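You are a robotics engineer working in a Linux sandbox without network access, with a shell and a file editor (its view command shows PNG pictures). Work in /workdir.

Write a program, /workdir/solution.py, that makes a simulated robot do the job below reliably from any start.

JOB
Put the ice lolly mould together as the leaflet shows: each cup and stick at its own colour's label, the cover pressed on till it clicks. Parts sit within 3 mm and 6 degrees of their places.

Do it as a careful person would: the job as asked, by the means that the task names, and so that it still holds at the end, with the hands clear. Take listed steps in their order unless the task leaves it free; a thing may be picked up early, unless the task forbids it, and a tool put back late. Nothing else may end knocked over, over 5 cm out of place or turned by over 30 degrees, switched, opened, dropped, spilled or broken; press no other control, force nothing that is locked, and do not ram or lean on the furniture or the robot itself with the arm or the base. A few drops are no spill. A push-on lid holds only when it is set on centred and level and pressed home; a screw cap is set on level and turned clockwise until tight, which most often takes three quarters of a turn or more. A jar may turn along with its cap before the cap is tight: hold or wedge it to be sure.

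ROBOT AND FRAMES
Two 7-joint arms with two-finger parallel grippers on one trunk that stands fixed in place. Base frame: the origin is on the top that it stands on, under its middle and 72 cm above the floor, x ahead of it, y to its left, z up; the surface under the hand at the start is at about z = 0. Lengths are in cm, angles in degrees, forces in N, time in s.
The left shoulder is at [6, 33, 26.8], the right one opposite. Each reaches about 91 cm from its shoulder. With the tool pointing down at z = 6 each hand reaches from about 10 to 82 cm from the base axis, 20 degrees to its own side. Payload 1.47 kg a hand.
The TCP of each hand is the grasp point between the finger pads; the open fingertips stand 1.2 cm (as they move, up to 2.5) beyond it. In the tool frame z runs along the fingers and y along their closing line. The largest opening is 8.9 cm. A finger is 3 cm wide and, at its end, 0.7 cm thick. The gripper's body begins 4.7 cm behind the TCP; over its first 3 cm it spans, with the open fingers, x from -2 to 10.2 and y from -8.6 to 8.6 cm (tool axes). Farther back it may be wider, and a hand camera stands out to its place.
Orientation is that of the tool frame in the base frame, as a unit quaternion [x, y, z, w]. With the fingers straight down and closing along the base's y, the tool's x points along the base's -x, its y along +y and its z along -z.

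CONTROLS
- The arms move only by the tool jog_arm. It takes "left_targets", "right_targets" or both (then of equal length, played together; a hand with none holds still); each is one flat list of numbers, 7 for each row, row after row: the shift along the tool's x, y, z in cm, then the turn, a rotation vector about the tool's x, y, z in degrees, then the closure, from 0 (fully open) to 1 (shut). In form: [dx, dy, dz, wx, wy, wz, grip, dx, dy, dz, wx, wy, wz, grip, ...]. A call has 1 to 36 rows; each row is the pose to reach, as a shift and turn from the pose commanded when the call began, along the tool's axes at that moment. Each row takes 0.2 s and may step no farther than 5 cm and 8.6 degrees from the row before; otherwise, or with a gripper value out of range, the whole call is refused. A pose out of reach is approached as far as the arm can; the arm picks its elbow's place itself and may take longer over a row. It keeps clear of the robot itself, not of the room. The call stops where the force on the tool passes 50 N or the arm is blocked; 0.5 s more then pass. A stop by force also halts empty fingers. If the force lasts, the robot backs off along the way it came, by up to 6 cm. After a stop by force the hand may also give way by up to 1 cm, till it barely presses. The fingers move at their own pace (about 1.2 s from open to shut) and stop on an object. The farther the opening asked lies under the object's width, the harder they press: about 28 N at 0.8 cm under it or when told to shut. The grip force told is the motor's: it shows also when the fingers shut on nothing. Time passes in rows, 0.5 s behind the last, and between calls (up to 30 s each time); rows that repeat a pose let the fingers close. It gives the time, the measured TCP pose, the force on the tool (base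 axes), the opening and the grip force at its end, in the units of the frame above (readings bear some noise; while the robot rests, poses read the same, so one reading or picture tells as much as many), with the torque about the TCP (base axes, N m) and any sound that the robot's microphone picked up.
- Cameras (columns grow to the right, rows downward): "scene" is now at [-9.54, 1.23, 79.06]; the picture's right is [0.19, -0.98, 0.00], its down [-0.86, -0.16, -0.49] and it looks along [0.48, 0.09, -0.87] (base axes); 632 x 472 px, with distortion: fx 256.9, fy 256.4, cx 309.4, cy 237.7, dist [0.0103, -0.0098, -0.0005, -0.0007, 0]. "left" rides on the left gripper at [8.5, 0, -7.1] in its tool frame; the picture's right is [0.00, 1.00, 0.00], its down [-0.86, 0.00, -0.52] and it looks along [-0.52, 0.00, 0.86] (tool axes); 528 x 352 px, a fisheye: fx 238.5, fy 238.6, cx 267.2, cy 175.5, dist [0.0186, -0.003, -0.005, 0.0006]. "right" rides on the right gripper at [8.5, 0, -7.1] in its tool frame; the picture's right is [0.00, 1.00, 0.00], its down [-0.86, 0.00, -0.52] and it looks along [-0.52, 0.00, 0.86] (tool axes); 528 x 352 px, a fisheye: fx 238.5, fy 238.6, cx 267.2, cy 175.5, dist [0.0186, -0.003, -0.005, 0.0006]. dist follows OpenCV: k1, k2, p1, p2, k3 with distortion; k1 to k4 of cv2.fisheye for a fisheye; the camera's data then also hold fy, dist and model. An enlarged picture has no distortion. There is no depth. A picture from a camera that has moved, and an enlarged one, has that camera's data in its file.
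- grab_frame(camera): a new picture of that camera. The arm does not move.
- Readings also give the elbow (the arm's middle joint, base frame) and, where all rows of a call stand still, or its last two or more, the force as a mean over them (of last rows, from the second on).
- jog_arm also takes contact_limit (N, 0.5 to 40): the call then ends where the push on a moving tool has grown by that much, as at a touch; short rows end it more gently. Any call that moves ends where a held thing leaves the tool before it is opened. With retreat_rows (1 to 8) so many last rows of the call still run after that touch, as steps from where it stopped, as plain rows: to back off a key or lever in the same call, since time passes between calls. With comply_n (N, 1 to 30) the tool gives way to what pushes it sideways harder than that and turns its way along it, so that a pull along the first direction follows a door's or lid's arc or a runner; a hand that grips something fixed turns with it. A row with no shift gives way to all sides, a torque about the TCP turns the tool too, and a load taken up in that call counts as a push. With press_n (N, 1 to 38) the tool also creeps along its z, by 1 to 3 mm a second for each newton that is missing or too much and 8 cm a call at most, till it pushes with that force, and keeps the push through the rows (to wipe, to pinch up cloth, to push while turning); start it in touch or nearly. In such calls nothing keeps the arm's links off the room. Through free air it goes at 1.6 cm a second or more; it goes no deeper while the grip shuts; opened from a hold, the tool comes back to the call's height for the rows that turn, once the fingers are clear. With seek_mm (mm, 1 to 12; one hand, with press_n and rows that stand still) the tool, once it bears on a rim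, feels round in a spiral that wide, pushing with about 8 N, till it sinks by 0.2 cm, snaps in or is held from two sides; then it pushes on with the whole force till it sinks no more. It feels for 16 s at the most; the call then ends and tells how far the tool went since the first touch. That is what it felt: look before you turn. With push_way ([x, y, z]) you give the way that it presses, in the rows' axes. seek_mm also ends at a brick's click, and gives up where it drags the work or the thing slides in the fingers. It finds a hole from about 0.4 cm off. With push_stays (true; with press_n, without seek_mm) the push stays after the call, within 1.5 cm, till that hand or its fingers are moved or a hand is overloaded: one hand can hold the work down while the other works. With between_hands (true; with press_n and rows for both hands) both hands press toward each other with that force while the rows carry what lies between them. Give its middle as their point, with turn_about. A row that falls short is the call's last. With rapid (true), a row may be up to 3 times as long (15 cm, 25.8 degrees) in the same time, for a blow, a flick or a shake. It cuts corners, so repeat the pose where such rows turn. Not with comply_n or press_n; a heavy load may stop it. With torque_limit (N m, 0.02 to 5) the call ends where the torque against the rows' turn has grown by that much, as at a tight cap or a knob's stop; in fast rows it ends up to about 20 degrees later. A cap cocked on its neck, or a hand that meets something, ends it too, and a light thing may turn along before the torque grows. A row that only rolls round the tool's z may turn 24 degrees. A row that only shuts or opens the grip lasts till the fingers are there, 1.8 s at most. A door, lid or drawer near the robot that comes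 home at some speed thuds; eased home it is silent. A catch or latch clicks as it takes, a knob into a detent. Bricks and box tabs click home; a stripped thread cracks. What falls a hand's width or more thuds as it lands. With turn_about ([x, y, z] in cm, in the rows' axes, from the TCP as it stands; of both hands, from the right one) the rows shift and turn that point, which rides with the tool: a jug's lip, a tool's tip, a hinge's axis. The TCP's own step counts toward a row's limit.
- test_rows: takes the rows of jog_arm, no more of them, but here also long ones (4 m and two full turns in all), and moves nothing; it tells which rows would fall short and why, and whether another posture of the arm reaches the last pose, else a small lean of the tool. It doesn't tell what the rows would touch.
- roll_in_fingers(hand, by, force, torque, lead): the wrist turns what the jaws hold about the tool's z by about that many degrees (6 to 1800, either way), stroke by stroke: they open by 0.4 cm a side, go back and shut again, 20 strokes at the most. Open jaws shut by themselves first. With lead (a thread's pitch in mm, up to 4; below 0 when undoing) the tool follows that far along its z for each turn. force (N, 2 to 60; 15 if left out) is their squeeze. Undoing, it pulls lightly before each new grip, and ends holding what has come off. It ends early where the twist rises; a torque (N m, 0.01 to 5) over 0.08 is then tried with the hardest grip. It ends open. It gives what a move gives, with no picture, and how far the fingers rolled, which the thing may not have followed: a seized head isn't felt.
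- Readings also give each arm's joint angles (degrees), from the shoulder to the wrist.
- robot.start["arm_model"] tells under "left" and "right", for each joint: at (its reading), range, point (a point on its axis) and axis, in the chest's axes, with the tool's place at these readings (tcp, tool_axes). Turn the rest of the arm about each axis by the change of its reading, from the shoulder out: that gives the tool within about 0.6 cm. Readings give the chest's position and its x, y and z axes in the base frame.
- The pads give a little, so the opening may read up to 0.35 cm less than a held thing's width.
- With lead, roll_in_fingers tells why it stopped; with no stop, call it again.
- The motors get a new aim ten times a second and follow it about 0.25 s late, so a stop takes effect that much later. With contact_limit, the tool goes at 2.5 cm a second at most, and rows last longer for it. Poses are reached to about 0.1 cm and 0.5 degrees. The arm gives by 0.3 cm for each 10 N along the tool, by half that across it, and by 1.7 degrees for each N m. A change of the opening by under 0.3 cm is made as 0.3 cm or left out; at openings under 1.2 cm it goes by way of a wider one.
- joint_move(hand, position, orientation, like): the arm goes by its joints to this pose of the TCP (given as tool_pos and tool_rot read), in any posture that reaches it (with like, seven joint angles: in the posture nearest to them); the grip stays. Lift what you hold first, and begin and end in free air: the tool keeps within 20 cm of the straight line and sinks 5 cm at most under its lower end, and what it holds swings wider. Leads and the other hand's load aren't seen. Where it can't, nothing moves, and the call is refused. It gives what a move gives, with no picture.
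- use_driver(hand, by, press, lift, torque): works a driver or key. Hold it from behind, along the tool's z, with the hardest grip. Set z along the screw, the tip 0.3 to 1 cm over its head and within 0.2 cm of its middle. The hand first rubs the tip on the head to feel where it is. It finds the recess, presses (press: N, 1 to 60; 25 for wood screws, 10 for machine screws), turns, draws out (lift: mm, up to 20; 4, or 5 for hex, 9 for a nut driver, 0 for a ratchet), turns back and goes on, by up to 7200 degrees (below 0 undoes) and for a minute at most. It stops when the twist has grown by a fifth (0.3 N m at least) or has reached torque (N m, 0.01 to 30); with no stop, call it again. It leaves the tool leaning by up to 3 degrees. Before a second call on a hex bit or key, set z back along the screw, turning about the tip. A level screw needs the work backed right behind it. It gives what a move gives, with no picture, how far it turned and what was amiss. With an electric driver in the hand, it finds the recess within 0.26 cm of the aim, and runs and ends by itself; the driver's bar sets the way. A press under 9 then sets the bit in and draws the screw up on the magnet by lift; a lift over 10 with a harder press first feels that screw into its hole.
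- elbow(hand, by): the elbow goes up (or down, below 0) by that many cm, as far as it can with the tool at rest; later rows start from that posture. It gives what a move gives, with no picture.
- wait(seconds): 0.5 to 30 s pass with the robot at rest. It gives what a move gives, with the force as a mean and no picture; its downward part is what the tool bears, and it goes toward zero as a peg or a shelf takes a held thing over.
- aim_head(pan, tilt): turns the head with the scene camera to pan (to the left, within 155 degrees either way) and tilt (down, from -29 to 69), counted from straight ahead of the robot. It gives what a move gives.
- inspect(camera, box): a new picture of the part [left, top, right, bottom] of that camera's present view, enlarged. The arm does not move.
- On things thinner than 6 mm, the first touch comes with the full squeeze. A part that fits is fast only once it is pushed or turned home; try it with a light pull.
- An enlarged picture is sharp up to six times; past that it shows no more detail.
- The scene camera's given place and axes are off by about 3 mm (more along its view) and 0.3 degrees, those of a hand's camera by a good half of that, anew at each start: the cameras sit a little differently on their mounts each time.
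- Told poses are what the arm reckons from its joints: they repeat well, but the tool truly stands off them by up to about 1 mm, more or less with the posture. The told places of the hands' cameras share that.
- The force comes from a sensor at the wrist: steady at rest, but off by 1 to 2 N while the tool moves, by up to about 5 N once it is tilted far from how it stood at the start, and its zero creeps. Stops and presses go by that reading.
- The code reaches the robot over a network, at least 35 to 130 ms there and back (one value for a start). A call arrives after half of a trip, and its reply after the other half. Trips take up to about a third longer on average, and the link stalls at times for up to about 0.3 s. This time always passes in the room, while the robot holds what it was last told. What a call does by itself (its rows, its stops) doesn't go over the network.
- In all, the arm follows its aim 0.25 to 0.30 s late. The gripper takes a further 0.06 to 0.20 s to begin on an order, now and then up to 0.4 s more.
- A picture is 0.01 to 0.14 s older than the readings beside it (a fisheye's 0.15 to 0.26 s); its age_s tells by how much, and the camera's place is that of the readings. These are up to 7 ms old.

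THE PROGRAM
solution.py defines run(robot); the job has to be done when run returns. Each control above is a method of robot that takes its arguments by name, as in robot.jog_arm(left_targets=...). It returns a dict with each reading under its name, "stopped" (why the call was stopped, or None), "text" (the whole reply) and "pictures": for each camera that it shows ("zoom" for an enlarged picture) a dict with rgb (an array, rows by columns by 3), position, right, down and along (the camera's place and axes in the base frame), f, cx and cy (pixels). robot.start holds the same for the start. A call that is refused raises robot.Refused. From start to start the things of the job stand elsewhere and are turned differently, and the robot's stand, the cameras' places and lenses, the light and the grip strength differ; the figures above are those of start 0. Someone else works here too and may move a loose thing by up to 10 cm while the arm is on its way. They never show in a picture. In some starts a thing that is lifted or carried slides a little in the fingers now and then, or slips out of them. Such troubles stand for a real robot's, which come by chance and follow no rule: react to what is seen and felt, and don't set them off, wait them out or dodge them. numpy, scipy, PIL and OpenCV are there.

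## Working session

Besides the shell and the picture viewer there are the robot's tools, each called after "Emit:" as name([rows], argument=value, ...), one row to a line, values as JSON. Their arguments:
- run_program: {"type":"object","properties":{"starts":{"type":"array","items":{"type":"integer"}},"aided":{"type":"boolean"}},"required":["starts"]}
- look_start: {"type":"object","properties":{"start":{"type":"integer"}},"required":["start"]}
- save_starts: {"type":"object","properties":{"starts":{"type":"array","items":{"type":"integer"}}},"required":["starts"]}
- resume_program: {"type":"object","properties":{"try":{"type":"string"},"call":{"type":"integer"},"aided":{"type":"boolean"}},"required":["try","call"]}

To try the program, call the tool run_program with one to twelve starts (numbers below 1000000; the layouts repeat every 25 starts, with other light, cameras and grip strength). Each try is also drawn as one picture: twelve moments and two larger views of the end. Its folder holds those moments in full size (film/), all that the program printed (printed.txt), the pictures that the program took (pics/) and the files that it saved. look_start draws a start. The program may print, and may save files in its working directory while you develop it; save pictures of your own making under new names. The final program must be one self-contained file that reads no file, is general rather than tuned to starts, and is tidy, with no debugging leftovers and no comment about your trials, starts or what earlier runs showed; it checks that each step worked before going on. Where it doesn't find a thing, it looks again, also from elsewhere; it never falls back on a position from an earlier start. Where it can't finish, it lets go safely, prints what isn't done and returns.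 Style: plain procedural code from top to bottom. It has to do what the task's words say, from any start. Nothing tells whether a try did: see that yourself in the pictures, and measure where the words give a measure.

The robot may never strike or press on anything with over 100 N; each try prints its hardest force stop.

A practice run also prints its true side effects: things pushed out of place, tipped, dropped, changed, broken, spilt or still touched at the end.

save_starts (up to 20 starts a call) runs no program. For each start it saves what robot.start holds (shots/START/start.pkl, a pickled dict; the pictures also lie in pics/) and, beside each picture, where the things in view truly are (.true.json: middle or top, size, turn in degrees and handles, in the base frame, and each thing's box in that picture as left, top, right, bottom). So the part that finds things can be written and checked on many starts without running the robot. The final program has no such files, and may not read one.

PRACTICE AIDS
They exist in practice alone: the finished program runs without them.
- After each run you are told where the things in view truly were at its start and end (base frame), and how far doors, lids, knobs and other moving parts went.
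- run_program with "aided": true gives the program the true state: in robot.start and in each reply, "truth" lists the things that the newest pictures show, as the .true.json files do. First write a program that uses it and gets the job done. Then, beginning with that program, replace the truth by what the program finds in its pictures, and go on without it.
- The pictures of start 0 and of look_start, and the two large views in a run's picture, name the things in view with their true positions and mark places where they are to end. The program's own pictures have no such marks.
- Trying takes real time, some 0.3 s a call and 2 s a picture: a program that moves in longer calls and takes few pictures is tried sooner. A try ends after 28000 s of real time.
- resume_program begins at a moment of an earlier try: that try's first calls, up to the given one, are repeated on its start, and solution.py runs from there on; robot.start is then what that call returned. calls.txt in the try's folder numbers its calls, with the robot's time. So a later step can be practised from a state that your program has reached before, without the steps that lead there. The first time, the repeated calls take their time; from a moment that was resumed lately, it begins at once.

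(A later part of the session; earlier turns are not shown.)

```bash
cd /workdir && ls && wc -l src/* && cat build.sh && cat src/p1_shapes.py
```

```text
build.sh
pics
runs
shots
solution.py
src
src_015
src_016
src_023
start0
tmp
  186 src/p1_shapes.py
  192 src/p2_vision.py
  195 src/p3_finding.py
  371 src/p4_arms.py
  261 src/p5_looking.py
  424 src/p6_task.py
 1629 total
#!/bin/sh
# build.sh [dev-wrapper ...] : concatenates the sources into solution.py
cd /workdir
{ first=1; for f in src/p[0-9]*.py "$@"; do [ $first = 1 ] || echo; first=0; cat $f; done; } > solution.py
python -c "import ast;ast.parse(open('solution.py').read())" && wc -l solution.py
"""Puts the ice lolly mould together: cups into the rack, cover on, sticks in.

Lengths are in cm and angles in degrees. A pose is a 4 x 4 matrix in the base frame.
"""
import contextlib
import itertools

import cv2
import numpy as np
from scipy.spatial import ConvexHull
from scipy.spatial.distance import cdist
from scipy.spatial.transform import Rotation

# ---------------------------------------------------------------- poses

UP = np.array([0.0, 0.0, 1.0])


def shift(x=0.0, y=0.0, z=0.0):
    pose = np.eye(4)
    pose[:3, 3] = x, y, z
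    return pose


def turn(x=0.0, y=0.0, z=0.0):
    """The pose that turns by this rotation vector."""
    pose = np.eye(4)
    pose[:3, :3] = Rotation.from_rotvec([x, y, z], degrees=True).as_matrix()
    return pose


def inverse(pose):
    return np.linalg.inv(pose)


def carry(pose, points):
    return np.asarray(points, float) @ pose[:3, :3].T + pose[:3, 3]


def turn_of(pose):
    return Rotation.from_matrix(pose[:3, :3]).as_rotvec(degrees=True)


def apart(a, b):
    """The distance and the angle between two poses."""
    step = inverse(a) @ b
    return np.linalg.norm(step[:3, 3]), np.linalg.norm(turn_of(step))


def unit(vectors):
    return vectors / (np.linalg.norm(vectors, axis=-1, keepdims=True) + 1e-12)


def heading(vector):
    return np.degrees(np.arctan2(vector[1], vector[0]))


def slope(vector):
    """The angle between a unit vector and the vertical."""
    return np.degrees(np.arccos(np.clip(vector[2], -1, 1)))


def on_table(x, y, yaw):
    return shift(x, y) @ turn(z=yaw)


# ---------------------------------------------------------------- shapes of the parts


def ring(half_x, half_y, radius, z, x=0.0, y=0.0):
    """The corners of a level rounded rectangle, anticlockwise."""
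    corners = []
    for quarter, (sx, sy) in enumerate(((1, 1), (-1, 1), (-1, -1), (1, -1))):
        for angle in np.radians(90 * quarter + np.array([0, 30, 60, 90] if radius else [0])):
            corners.append([x + sx * (half_x - radius) + radius * np.cos(angle),
                            y + sy * (half_y - radius) + radius * np.sin(angle), z])
    return np.array(corners)


def solid(*rings):
    """A convex body, as its corners and its bounding planes."""
    points = np.vstack(rings)
    return {'points': points, 'planes': np.unique(ConvexHull(points).equations.round(4), axis=0)}


def slab(half_x, half_y, radius, low, high, x=0.0, y=0.0, bevel=0.0):
    levels = ((low, bevel), (low + bevel, 0), (high - bevel, 0), (high, bevel))
    return solid(*[ring(half_x - b, half_y - b, max(radius - b, 0), z, x, y) for z, b in levels])


def corners_of(shape):
    return np.vstack([body['points'] for body in shape['solids']])


def middle_of(shape):
    return (corners_of(shape).min(0) + corners_of(shape).max(0)) / 2


def block(half_x, half_y, low, high, x=0.0, y=0.0):
    """A box that the arms keep clear of: its centre and its half sizes."""
    return shift(x, y, (low + high) / 2), np.array([half_x, half_y, (high - low) / 2])


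COLOURS = ('yellow', 'purple', 'green', 'orange')
PARTS = [colour + ' cup' for colour in COLOURS] + ['cover'] + [colour + ' stick' for colour in COLOURS]
HOLES = (-6.9, -2.3, 2.3, 6.9)
PINS = (-10.4, 10.4)
RACK_TOP, COVER_TOP, STAND_TOP = 7.0, 1.95, 5.8
CUP_RIM, CUP_TOP = 6.2, 7.6
BLADE, GUARD_TOP, STICK_TOP = 5.2, 5.6, 9.2
LABEL_Y, LABEL_Z = 3.62, 6.15
TABLE_SIZE = (80.0, 120.0)

# solids: convex pieces; loops: rims of holes in the top face; blocks: boxes to keep clear of.
SHAPES = {
    'rack': {
        'solids': [slab(12.0, 3.6, 0.6, 6.5, RACK_TOP, bevel=0.05), slab(12.0, 4.8, 0.9, 0, 0.4, bevel=0.05)]
        + [slab(0.25, 3.4, 0, 0.4, 6.5, x=x) for x in (-11.55, 11.55)]
        + [slab(0.4, 0.4, 0.39, RACK_TOP - 0.2, 9.4, x=x, bevel=0.15) for x in PINS],
        'loops': [ring(11.97, 3.57, 0.6, RACK_TOP)] + [ring(1.43, 2.53, 0, RACK_TOP, x=x) for x in HOLES],
        'blocks': [block(12.0, 3.7, 5.4, RACK_TOP), block(12.0, 4.8, 0, 0.4)]
        + [block(0.4, 3.5, 0, RACK_TOP, x=x) for x in (-11.55, 11.55)]
        + [block(0.4, 0.4, RACK_TOP, 9.4, x=x) for x in PINS]},
    'cover': {
        'solids': [slab(11.7, 2.8, 0.6, 1.45, COVER_TOP, bevel=0.05)]
        + [slab(1.1, 2.4, 0.4, 0, 1.45, x=x) for x in PINS],
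        'loops': [ring(11.65, 2.75, 0.55, COVER_TOP)] + [ring(0.38, 0.88, 0, COVER_TOP, x=x) for x in HOLES]
        + [ring(0.23, 0.73, 0, COVER_TOP - 0.15, x=x) for x in HOLES]
        + [ring(0.6, 0.6, 0.59, COVER_TOP, x=x) for x in PINS],
        'blocks': [block(11.7, 2.8, 0, COVER_TOP)]},
    'cup': {
        'solids': [slab(1.66, 2.76, 0.3, CUP_RIM, CUP_TOP, bevel=0.05),
                   solid(ring(1.16, 2.12, 0.3, 0), ring(1.32, 2.4, 0.3, CUP_RIM))],
        'loops': [ring(1.1, 2.2, 0.3, CUP_TOP)],
        'blocks': [block(1.65, 2.75, CUP_RIM, CUP_TOP), block(1.25, 2.3, 0, CUP_RIM)]},
    'stick': {
        'solids': [slab(1.4, 2.4, 0.8, BLADE, GUARD_TOP, bevel=0.05),
                   solid(ring(0.5, 1.1, 0.4, GUARD_TOP), ring(0.5, 1.1, 0.4, STICK_TOP - 0.2),
                         ring(0.3, 0.9, 0.2, STICK_TOP)),
                   slab(0.15, 0.65, 0, 0.5, BLADE), solid(ring(0.15, 0.35, 0, 0), ring(0.15, 0.65, 0, 0.5))],
        'loops': [],
        'blocks': [block(1.4, 2.4, BLADE, GUARD_TOP), block(0.5, 1.1, GUARD_TOP, STICK_TOP),
                   block(0.15, 0.65, 0, BLADE)]},
    'stand': {
        'solids': [slab(10.45, 2.7, 0, 4.3, STAND_TOP)] + [slab(0.6, 4.0, 0, 0, 4.1, x=x) for x in (-9.95, 9.95)],
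        'loops': [ring(0.22, 0.75, 0, STAND_TOP, x=x) for x in (-7.5, -2.5, 2.5, 7.5)],
        'blocks': [block(10.5, 2.8, 4.0, STAND_TOP)] + [block(0.6, 4.0, 0, 4.1, x=x) for x in (-9.95, 9.95)]},
    'leaflet': {
        'solids': [solid(ring(21.0, 0.05, 0, 0, y=-9.5), ring(21.0, 0.05, 0, 26.5, y=5.3))],
        'loops': [],
        'blocks': [(shift(0, -2.1, 13.25) @ turn(x=-29.2) @ shift(y=2), np.array([21.0, 2.2, 15.4])),
                   block(21.0, 4.5, 0, 26.5, y=6.5), block(21.0, 6.0, 0, 10.0, y=3.0)]},
}
# What shows of the rack with its cover on, and of a stick in a slot.
COVERED_RACK = {
    'solids': SHAPES['rack']['solids'] + [solid(body['points'] + RACK_TOP * UP) for body in SHAPES['cover']['solids']],
    'loops': [loop + RACK_TOP * UP for loop in SHAPES['cover']['loops']] + SHAPES['rack']['loops'][:1]}
SLOTTED_STICK = {'solids': SHAPES['stick']['solids'][:2], 'loops': []}
LABEL = {'solids': [slab(1.8, 0.1, 0, LABEL_Z - 0.6, LABEL_Z + 0.6, y=y) for y in (-LABEL_Y, LABEL_Y)], 'loops': []}

# ---------------------------------------------------------------- shape of a hand

OPEN = 8.9


def tip_reach(opening):
    """How far the fingertips stand beyond the TCP; they swing on links 5.5 cm long."""
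    return np.sqrt(5.5 ** 2 - ((opening - 1.8) / 2) ** 2) - 3.0


def finger_shape(opening):
    """Both fingers in the tool frame: the plates, then the ribs on their backs."""
    tip, upright = tip_reach(opening), turn(x=90)
    layers = ((1.59, 2.1, 0.4, 0.2, 0.69, 2.1), (1.51, 2.0, 0.4, 0.0, 0.2, 2.11), (0.8, 2.6, 0.6, 0.7, 1.45, 3.4))
    return {'loops': [], 'solids': [
        solid(*[carry(upright, ring(hx, hz, radius, side * (opening / 2 + depth), y=tip - back))
                for depth in (inner, outer)])
        for hx, hz, radius, inner, outer, back in layers for side in (-1, 1)]}


def hand_shape(opening):
    """All of a hand that its own camera has to look past: the fingers, their links and the palm."""
    tip, gap = tip_reach(opening), opening / 2
    arms = [solid(ring(1.3, 1.2, 0, tip - 3.0, y=side * (gap + 1.3)), ring(1.3, 1.8, 0, tip - 6, y=side * (gap + 2.4)),
                  ring(1.3, 2.5, 0, -7, y=side * (gap / 2 + 3))) for side in (-1, 1)]
    return {'loops': [], 'solids': finger_shape(opening)['solids'] + arms + [solid(ring(2.3, 5, 0, -4.7), ring(3.7, 4, 0, -15))]}
```

```bash
cd /workdir && cat src/p2_vision.py
```

```text
# ---------------------------------------------------------------- pictures


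def project(picture, points):
    """The pixels at which points of the base frame show."""
    offset = np.asarray(points, float) - picture['position']
    x, y, z = (offset @ picture[axis] for axis in ('right', 'down', 'along'))
    k = picture.get('dist')
    if picture.get('model') == 'fisheye':
        radius = np.hypot(x, y) + 1e-9
        angle = np.arctan2(radius, z)
        scale = angle * np.polyval([k[3], k[2], k[1], k[0], 1], angle ** 2) / radius
        x, y = x * scale, y * scale
    else:
        x, y = x / np.maximum(z, 0.1), y / np.maximum(z, 0.1)
        if k is not None:
            r2 = np.minimum(x * x + y * y, 3.0)
            scale = np.polyval([k[4], k[1], k[0], 1], r2)
            x, y = (x * scale + 2 * k[2] * x * y + k[3] * (r2 + 2 * x * x),
                    y * scale + 2 * k[3] * x * y + k[2] * (r2 + 2 * y * y))
    return np.stack([picture['cx'] + picture['f'] * x, picture['cy'] + picture.get('fy', picture['f']) * y], -1) - 0.5


def in_frame(picture, pixels, margin=2):
    rows, columns = picture['rgb'].shape[:2]
    inside = ((pixels >= margin) & (pixels <= [columns - 1 - margin, rows - 1 - margin])).all(-1)
    if picture.get('model') == 'fisheye':
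        inside &= np.linalg.norm(pixels - [picture['cx'], picture['cy']], axis=-1) < 0.48 * columns - margin
    return inside


def read(image, pixels):
    """The image's values at a two-dimensional array of pixels."""
    pixels = np.clip(pixels, -1e4, 1e4).astype(np.float32)
    return cv2.remap(image, pixels[..., 0], pixels[..., 1], cv2.INTER_LINEAR)


def ramp(values, zero, one):
    return np.clip((values - zero) / (one - zero), 0, 1)


def white_balance(picture):
    """The gains that undo a camera's colour cast: the brightest things in its view are a warm white."""
    rgb = cv2.blur(picture['rgb'].astype(np.float32), (5, 5)).reshape(-1, 3)
    rgb = rgb[(rgb.min(1) > 5) & (rgb.max(1) < 240)]
    gains = [1.06, 1.0, 0.93] / np.median(rgb[rgb[:, 1] >= np.percentile(rgb[:, 1], 88)], 0)
    return gains * 115 / np.median(rgb * gains)


def balanced(picture, gains):
    return dict(picture, rgb=cv2.transform(picture['rgb'], np.diag(gains)))


def tint(picture, name):
    """A map of how well each pixel matches a colour; it is kept with the picture."""
    if name not in picture:
        rgb = cv2.GaussianBlur(picture['rgb'].astype(np.float32), (0, 0), 0.8)
        hue, saturation, value = cv2.split(cv2.cvtColor(rgb + 3, cv2.COLOR_RGB2HSV))
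        red, green, blue = cv2.split(np.log(rgb + 8))
        if name in HUES:
            (first, low, high, last), (pale, rich) = HUES[name]
            picture[name] = (ramp(hue, first, low) * ramp(hue, last, high)
                             * ramp(saturation, pale, rich) * ramp(value, 10, 22))
        else:
            picture[name] = {'dark': ramp(value, 90, 40), 'red': red - green,
                             'grey': 2 * (green - red) + 0.5 * blue, 'wood': ramp(green - blue, 0.3, 0.5)}[name]
    return picture[name]


# For each colour: the hues at which its match begins, is full, falls off and ends; and likewise its saturation.
HUES = {'yellow': ((32, 39, 55, 64), (0.35, 0.6)), 'purple': ((235, 255, 314, 337), (0.15, 0.35)),
        'green': ((60, 75, 125, 145), (0.2, 0.4)), 'orange': ((8, 15, 28, 35), (0.53, 0.77))}
# What is left of each colour where glare makes it pale, as weights of red, green and blue.
CASTS = {'yellow': (0, 1, -1), 'purple': (0, -1, 1), 'green': (-0.5, 1, -0.5), 'orange': (1, -1, 0)}

# ---------------------------------------------------------------- fitting a shape to its edges


def free_lengths(eye, rays, things):
    """How far each line of sight goes till it meets one of the (shape, pose) things."""
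    lengths = np.full(len(rays), np.inf)
    for shape, pose in things:
        origin, turned = carry(inverse(pose), eye), rays @ pose[:3, :3]
        for body in shape['solids']:
            normals, offsets = body['planes'][:, :3], body['planes'][:, 3]
            rate = turned @ normals.T + 1e-12
            meet = -(normals @ origin + offsets) / rate
            enter, leave = np.where(rate < 0, meet, 0).max(1), np.where(rate > 0, meet, np.inf).min(1)
            lengths = np.minimum(lengths, np.where(enter < leave, enter, np.inf))
    return lengths


def screened(eye, points, things, short=0.35):
    """Which lines of sight meet one of the things at least `short` before their points."""
    return free_lengths(eye, unit(points - eye), things) < np.linalg.norm(points - eye, axis=1) - short


def edge_points(picture, shape, pose, others):
    """Points on the shape's visible edges in its own frame, their outward directions, and which are on its outline."""
    eye = carry(inverse(pose), picture['position'])
    lines = [(loop, False) for loop in shape['loops'] if eye[2] > loop[0, 2]]
    for body in shape['solids']:
        rays = body['points'] - eye
        toward = unit(rays).mean(0)
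        flat = rays @ np.linalg.svd(toward[None])[2][1:].T / (rays @ toward)[:, None]
        lines.append((body['points'][cv2.convexHull(flat.astype(np.float32), returnPoints=False).ravel()], True))
    points, outward, is_rim = [], [], []
    for line, rim in lines:
        steps = np.roll(line, -1, 0) - line
        pixels = project(picture, carry(pose, line))
        lengths = np.minimum(np.linalg.norm(np.roll(pixels, -1, 0) - pixels, axis=1), 600) + 1e-6
        marks = np.arange(2, lengths.sum(), np.clip(lengths.sum() / 40, 2.5, 7))
        index = np.searchsorted(np.cumsum(lengths), marks)
        share = 1 - (np.cumsum(lengths)[index] - marks) / lengths[index]
        on_line = line[index] + share[:, None] * steps[index]
        across = unit(np.cross(steps[index], on_line - eye))
        points.append(on_line)
        outward.append(across * np.sign((across * (on_line - line.mean(0))).sum(1, keepdims=True)))
        is_rim.append(np.full(len(marks), rim))
    points, outward, is_rim = np.vstack(points), np.vstack(outward), np.concatenate(is_rim)
    world, beside = carry(pose, points), carry(pose, points + 0.08 * outward)
    keep = in_frame(picture, project(picture, world), 4)
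    keep &= ~np.where(is_rim, screened(picture['position'], beside, [(shape, pose)], -1e3),
                      screened(picture['position'], world, [(shape, pose)], 0.5))
    for side in (-0.12, 0.12):
        keep &= ~screened(picture['position'], carry(pose, points + side * outward), others)
    return points[keep], outward[keep], is_rim[keep]


def edge_offsets(picture, pixels, normals, window, colour, is_rim):
    """How far along its normal the likeliest edge lies from each pixel, and how clear it is.

    On the outline, the colour has to fade outward.
    """
    steps = np.arange(-int(2.5 * window) - 4, int(2.5 * window) + 5)
    sideways = normals[:, ::-1] * [1.5, -1.5]
    lanes = [pixels[:, None] + k * sideways[:, None] + steps[:, None] * normals[:, None] for k in (-1, 0, 1)]
    rgb = picture['rgb'].astype(np.float32)
    blur = max(0.8, window / 6)
    profile = cv2.GaussianBlur(sum(read(rgb, lane) for lane in lanes) / 3, (2 * int(3 * blur) + 1, 1), blur)
    strength = np.linalg.norm(np.gradient(profile, axis=1), axis=2) * blur
    clear = strength / (strength + 5)
    if colour:
        match, gap = sum(read(tint(picture, colour), lane) for lane in lanes) / 3, int(2.5 + blur)
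        cast = profile @ CASTS.get(colour, (0, 0, 0))
        fades = [np.roll(values, gap, 1) - np.roll(values, -gap, 1) for values in (match, cast)]
        clear[is_rim] *= np.maximum(ramp(fades[0], 0.05, 0.5), 0.8 * ramp(fades[1], 3, 12))[is_rim]
    clear *= (strength >= np.roll(strength, 1, 1)) & (strength > np.roll(strength, -1, 1))
    best = 3 + np.argmax((clear * np.exp(-0.5 * (steps / window) ** 2))[:, 3:-3], 1)
    rows = np.arange(len(pixels))
    before, peak, after = (strength[rows, best + k] for k in (-1, 0, 1))
    fraction = np.clip(0.5 * (after - before) / (2 * peak - before - after + 1e-6), -0.5, 0.5)
    return steps[best] + fraction, clear[rows, best]


def fit(picture, shape, pose, frame, spread, colour=None, others=(), reach=0.6):
    """Moves a shape onto its edges in the picture.

    It may shift along and turn about the axes of `frame` by about the six values of `spread`, and the edges
    are sought `reach` far. Gives the new pose and the share of its visible edges that were found, which is 0
    where they enclose another part's colour.
    """
    scale = picture['f'] / np.linalg.norm(pose[:3, 3] - picture['position'])
    stiffness = np.diag(1 / np.square(spread))
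    change, moved, found = np.zeros(6), pose, 0.0
    for window in np.geomspace(max(reach * scale, 3), 1.6, 6):
        points, outward, is_rim = edge_points(picture, shape, moved, others)
        if len(points) < 15:
            return pose, 0.0
        for _ in range(3):
            world = carry(moved, points)
            pixels = project(picture, world)
            rates = np.stack([project(picture, world + 0.01 * axis) - pixels for axis in np.eye(3)], 2) / 0.01
            normals = unit(np.einsum('nij,nj->ni', rates, outward @ moved[:3, :3].T))
            offsets, clear = edge_offsets(picture, pixels, normals, window, colour, is_rim)
            pull = np.einsum('ni,nij->nj', normals, rates)
            lever = world - carry(frame, change[:3])
            rows = np.hstack([pull @ frame[:3, :3], np.radians(np.cross(lever, pull)) @ frame[:3, :3]])
            step = np.zeros(6)
            for _ in range(3):
                weights = clear / (1 + ((offsets - rows @ step) / (0.6 * window)) ** 2) * 40 / window / len(points)
                step = np.linalg.solve(rows.T * weights @ rows + stiffness,
                                       rows.T * weights @ offsets - stiffness @ change)
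            change += step
            moved = frame @ shift(*change[:3]) @ turn(*change[3:]) @ inverse(frame) @ pose
        found = np.mean((np.abs(offsets - rows @ step) < 1.0 + 0.025 * scale) & (clear > 0.3))
    if colour in HUES:
        within = project(picture, carry(moved, points - 0.15 * outward))[None]
        matches = {name: read(tint(picture, name), within).mean() for name in HUES}
        found *= max(matches.values()) < matches[colour] + 0.15
    return moved, float(found)
```

```bash
cd /workdir && cat src/p3_finding.py
```

```text
# ---------------------------------------------------------------- finding things anywhere on the table

# The table's plane is searched on this grid.
CORNER, CELL = np.array([-25.0, -100.0]), 0.25
GRID = np.moveaxis(np.mgrid[:560, :800], 0, -1) * CELL + CORNER


def plan_view(picture, colour, height, stride=1):
    """A colour's map laid over the grid at this height, and where the picture covers the grid."""
    grid = GRID[::stride, ::stride]
    if (height, stride) not in picture:
        picture[height, stride] = project(picture, np.dstack([grid, np.full(grid.shape[:2], height)]))
    pixels = picture[height, stride]
    return read(tint(picture, colour), pixels), in_frame(picture, pixels)


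def find_table(picture):
    """The table's far right corner, where the walls meet, as a pose whose x points through the far wall."""
    redness, covered = plan_view(picture, 'red', 0.0, 2)
    near = covered & (np.linalg.norm(GRID[::2, ::2] - [30, 0], axis=-1) < 40)
    wood = covered & (np.abs(redness - np.percentile(redness[near], 75)) < 0.09)
    wood = cv2.morphologyEx(wood.astype(np.uint8), cv2.MORPH_OPEN, np.ones((7, 7)))
    _, patches, stats, _ = cv2.connectedComponentsWithStats(wood)
    points = GRID[::2, ::2][(patches > 0) & (stats[patches, 4] > 300)]

    def sharpness(yaw):
        along = points @ turn(z=yaw)[:2, :2] + np.random.default_rng(0).uniform(-0.25, 0.25, points.shape)
        return sum(np.square(np.diff(np.histogram(a, np.arange(-200, 200))[0])).sum() for a in along.T)

    yaw = max(np.arange(-90, 0), key=sharpness)
    facing = min(turn(z=yaw), turn(z=yaw + 90), key=lambda pose: np.ptp(points @ pose[:2, 0]))
    points = points @ facing[:2, :2]
    return facing @ shift(points[:, 0].max(), points[:, 1].min())


def straddles(corners, pitch=2.0):
    """Pairs of points just within and just beyond the edges of a flat face."""
    normal = np.cross(corners[1] - corners[0], corners[2] - corners[1])
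    pairs = []
    for a, b in zip(corners, np.roll(corners, -1, 0)):
        outward = unit(np.cross(b - a, normal))
        count = max(round(np.linalg.norm(b - a) / pitch), 1)
        pairs += [a + (b - a) * (k + 0.5) / count + np.outer([-0.7, 0.7], outward) for k in range(count)]
    return np.array(pairs)


# For each large thing: the colour that sets it off, by how much, and where.
OUTLINES = {
    'leaflet': ('grey', 0.2, straddles(np.array([[-21, -9.5, 0], [21, -9.5, 0], [21, 5.3, 26.5], [-21, 5.3, 26.5]]), 4)),
    'rack': ('grey', 0.25, np.vstack([straddles(ring(12.0, 3.6, 0, RACK_TOP))]
                                     + [straddles(ring(1.43, 2.53, 0, RACK_TOP, x=x))[:, ::-1] for x in HOLES])),
    'cover': ('grey', 0.6, straddles(ring(11.7, 2.8, 0, COVER_TOP))),
    'stand': ('wood', 0.7, straddles(ring(10.5, 2.8, 0, STAND_TOP))),
}


def large_guesses(picture, kind):
    """The likeliest poses of a large thing, from the contrast along its outline."""
    colour, contrast, pairs = OUTLINES[kind]
    layers = {}
    for z in set(pairs[..., 2].round(1).ravel()):
        values, covered = plan_view(picture, colour, z, 2)
        layers[z] = np.pad(np.where(covered, values / contrast, np.nan), 60, constant_values=np.nan)
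    rows, columns = GRID[::2, ::2].shape[:2]
    yaws, scores = np.arange(-180, 0, 3), []
    for yaw in yaws:
        cells = np.round(carry(turn(z=yaw), pairs)[..., :2] / (2 * CELL)).astype(int) + 60
        score = np.zeros((rows // 2, columns // 2), np.float32)
        for cell, heights in zip(cells, pairs[..., 2].round(1)):
            inner, outer = (layers[z][i:i + rows:2, j:j + columns:2] for (i, j), z in zip(cell, heights))
            score += np.fmin(np.fmax(inner - outer, 0), 1)
        scores.append(score / len(pairs))
    scores, guesses = np.array(scores), []
    for _ in range(5):
        k, i, j = np.unravel_index(np.argmax(scores), scores.shape)
        guesses.append((scores[k, i, j], on_table(*GRID[4 * i, 4 * j], yaws[k])))
        scores[:, max(i - 2, 0):i + 3, max(j - 2, 0):j + 3] = 0
    return guesses


def resting(kind, tipped):
    """The pose in which a part that is tipped this way touches the table, with its middle over the origin."""
    points = carry(tipped, corners_of(SHAPES[kind]))
    return shift(*-(points.min(0) + points.max(0))[:2] / 2, -points[:, 2].min()) @ tipped


# How the coloured parts may rest: their kind, their pose, which of their solids show, and the turn that repeats it.
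RESTS = [('cup', np.eye(4), slice(None), 180), ('cup', resting('cup', turn(x=180)), slice(None), 180),
         ('cup', resting('cup', turn(y=85.4)), slice(None), 360), ('cup', resting('cup', turn(x=84.1)), slice(None), 360),
         ('stick', shift(z=STAND_TOP - BLADE), slice(0, 2), 180),
         ('stick', resting('stick', turn(y=-104.3)), slice(None), 360)]


def silhouette(picture, bodies, pose, centre, size):
    """A square of the grid round `centre` that shows what these solids hide of the table."""
    eye, canvas = picture['position'], np.zeros((size, size), np.uint8)
    for body in bodies:
        rays = carry(pose, body['points']) - eye
        cells = (eye[:2] + rays[:, :2] * eye[2] / np.maximum(-rays[:, 2:], 1) - centre) / CELL + (size - 1) / 2
        cv2.fillConvexPoly(canvas, cv2.convexHull(np.round(16 * cells[:, ::-1]).astype(np.int32)), 1, shift=4)
    return canvas


def small_guesses(picture, colour):
    """For each patch of a colour: how well the part that suits it best covers it, its kind and its pose."""
    values, covered = plan_view(picture, colour, 0.0)
    mask = cv2.morphologyEx((covered & (values > 0.4)).astype(np.uint8), cv2.MORPH_CLOSE, np.ones((3, 3)))
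    count, patches, stats, centres = cv2.connectedComponentsWithStats(mask)
    eye, guesses = picture['position'], []
    for k in 1 + np.argsort(-stats[1:, 4])[:8]:
        if stats[k, 4] * CELL ** 2 < 7:
            break
        size = int(np.clip(2 * stats[k, 2:4].max(), 60, 240))
        patch = cv2.getRectSubPix((patches == k).astype(np.float32), (size, size), tuple(centres[k]))
        centre, options = CORNER + CELL * centres[k, ::-1], []
        for kind, rest, shown, period in RESTS:
            nearer = 1 - carry(rest, SHAPES[kind]['solids'][0]['points']).mean(0)[2] / eye[2]
            for yaw in range(0, period, 12):
                pose = on_table(*eye[:2] + (centre - eye[:2]) * nearer, yaw) @ rest
                for _ in range(2):
                    drawn = silhouette(picture, SHAPES[kind]['solids'][shown], pose, centre, size)
                    sums = cv2.moments(drawn)
                    off = np.array([sums['m01'], sums['m10']]) / (sums['m00'] + 1e-6) - (size - 1) / 2
                    pose = shift(*-off * CELL * nearer) @ pose
                options.append((np.minimum(drawn, patch).sum() / np.maximum(drawn, patch).sum(), kind, pose))
        guesses.append(sorted(options, key=lambda option: -option[0]))
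    return guesses


# ---------------------------------------------------------------- finding a part that lies askew


def patch_rays(picture, colour, lookalikes, random):
    """Lines of sight into the largest patch of a colour that the lookalikes do not account for, and round it.

    Gives the rays and their weights, which add up to 1 within the patch and are negative round it.
    """
    def widened(mask, cells):
        return cv2.dilate(mask.astype(np.uint8), np.ones((2 * cells + 1,) * 2)) > 0

    def rays_to(spots):
        return unit(np.column_stack([spots, np.zeros(len(spots))]) - picture['position'])

    values, covered = plan_view(picture, colour, 0.0)
    mask = covered & (values > 0.4)
    accounted = mask.copy()
    accounted[mask] = np.isfinite(free_lengths(picture['position'], rays_to(GRID[mask]), lookalikes))
    covered &= ~widened(accounted, 3)
    mask &= covered
    _, patches = cv2.connectedComponents(widened(mask, 5).astype(np.uint8))
    inside = mask & (patches == np.argmax(np.bincount(patches[mask], minlength=1)))
    around = covered & widened(inside, 7) & ~widened(mask, 1)
    if min(inside.sum(), around.sum()) * CELL ** 2 < 4:
        return None
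    spots = np.vstack([random.choice(GRID[inside], 150), random.choice(GRID[around], 250)])
    return rays_to(spots), np.repeat([1 / 150, -around.sum() / inside.sum() / 250], [150, 250])


def cover_scores(kind, places, turns, eye, rays, weights, lengths):
    """How well a part covers a patch, and no more, at each of many poses; the rays are free for these lengths."""
    origins = np.einsum('ni,nij->jn', eye - places, turns)[..., None].astype(np.float32)
    rates = 1 / (np.moveaxis(turns, 2, 0).astype(np.float32) @ rays.T.astype(np.float32) + 1e-9)
    shown = np.zeros(rates.shape[1:], bool)
    for centre, half in SHAPES[kind]['blocks']:
        ends = [((centre[:3, 3] + side * half).astype(np.float32)[:, None, None] - origins) * rates for side in (-1, 1)]
        shown |= np.minimum(*ends).max(0) < np.minimum(np.maximum(*ends).min(0), lengths.astype(np.float32))
    return shown @ weights


def askew_guesses(kind, views, random):
    """The poses in which a part best covers its patches in several views: each an eye, rays, weights and lengths."""
    aims = [unit(rays[weights > 0].mean(0)) for _, rays, weights, _ in views]
    across = [np.eye(3) - np.outer(aim, aim) for aim in aims]
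    centre = np.linalg.solve(sum(across) + 1e-6 * np.eye(3), sum(a @ view[0] for a, view in zip(across, views)))
    middle, brood = middle_of(SHAPES[kind]), 12

    def rate(middles, turns):
        lowest = middles[:, 2] + (turns.as_matrix()[:, 2] @ (corners_of(SHAPES[kind]) - middle).T).min(1)
        covered = [cover_scores(kind, middles - turns.apply(middle), turns.as_matrix(), *view) for view in views]
        return np.mean(covered, 0) - 0.2 * np.maximum(-0.3 - lowest, 0)

    middles, turns = centre + 0.6 * random.normal(size=(2500, 3)), Rotation.from_quat(random.normal(size=(2500, 4)))
    scores = rate(middles, turns)
    for spread in np.geomspace(1, 0.12, 14):
        parents = np.repeat(np.argsort(-scores)[:int(150 * spread ** 1.2)], brood)
        noise = spread * random.normal(size=(len(parents), 6))
        noise[::brood] = 0
        middles = middles[parents] + 0.6 * noise[:, :3]
        turns = Rotation.from_rotvec(0.25 * noise[:, 3:]) * turns[parents]
        scores = rate(middles, turns)
        best = scores.reshape(-1, brood).argmax(1) + np.arange(0, len(scores), brood)
        middles, turns, scores = middles[best], turns[best], scores[best]
    return [(scores[k], shift(*middles[k]) @ turn(*turns[k].as_rotvec(degrees=True)) @ shift(*-middle))
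            for k in np.argsort(-scores)]
```

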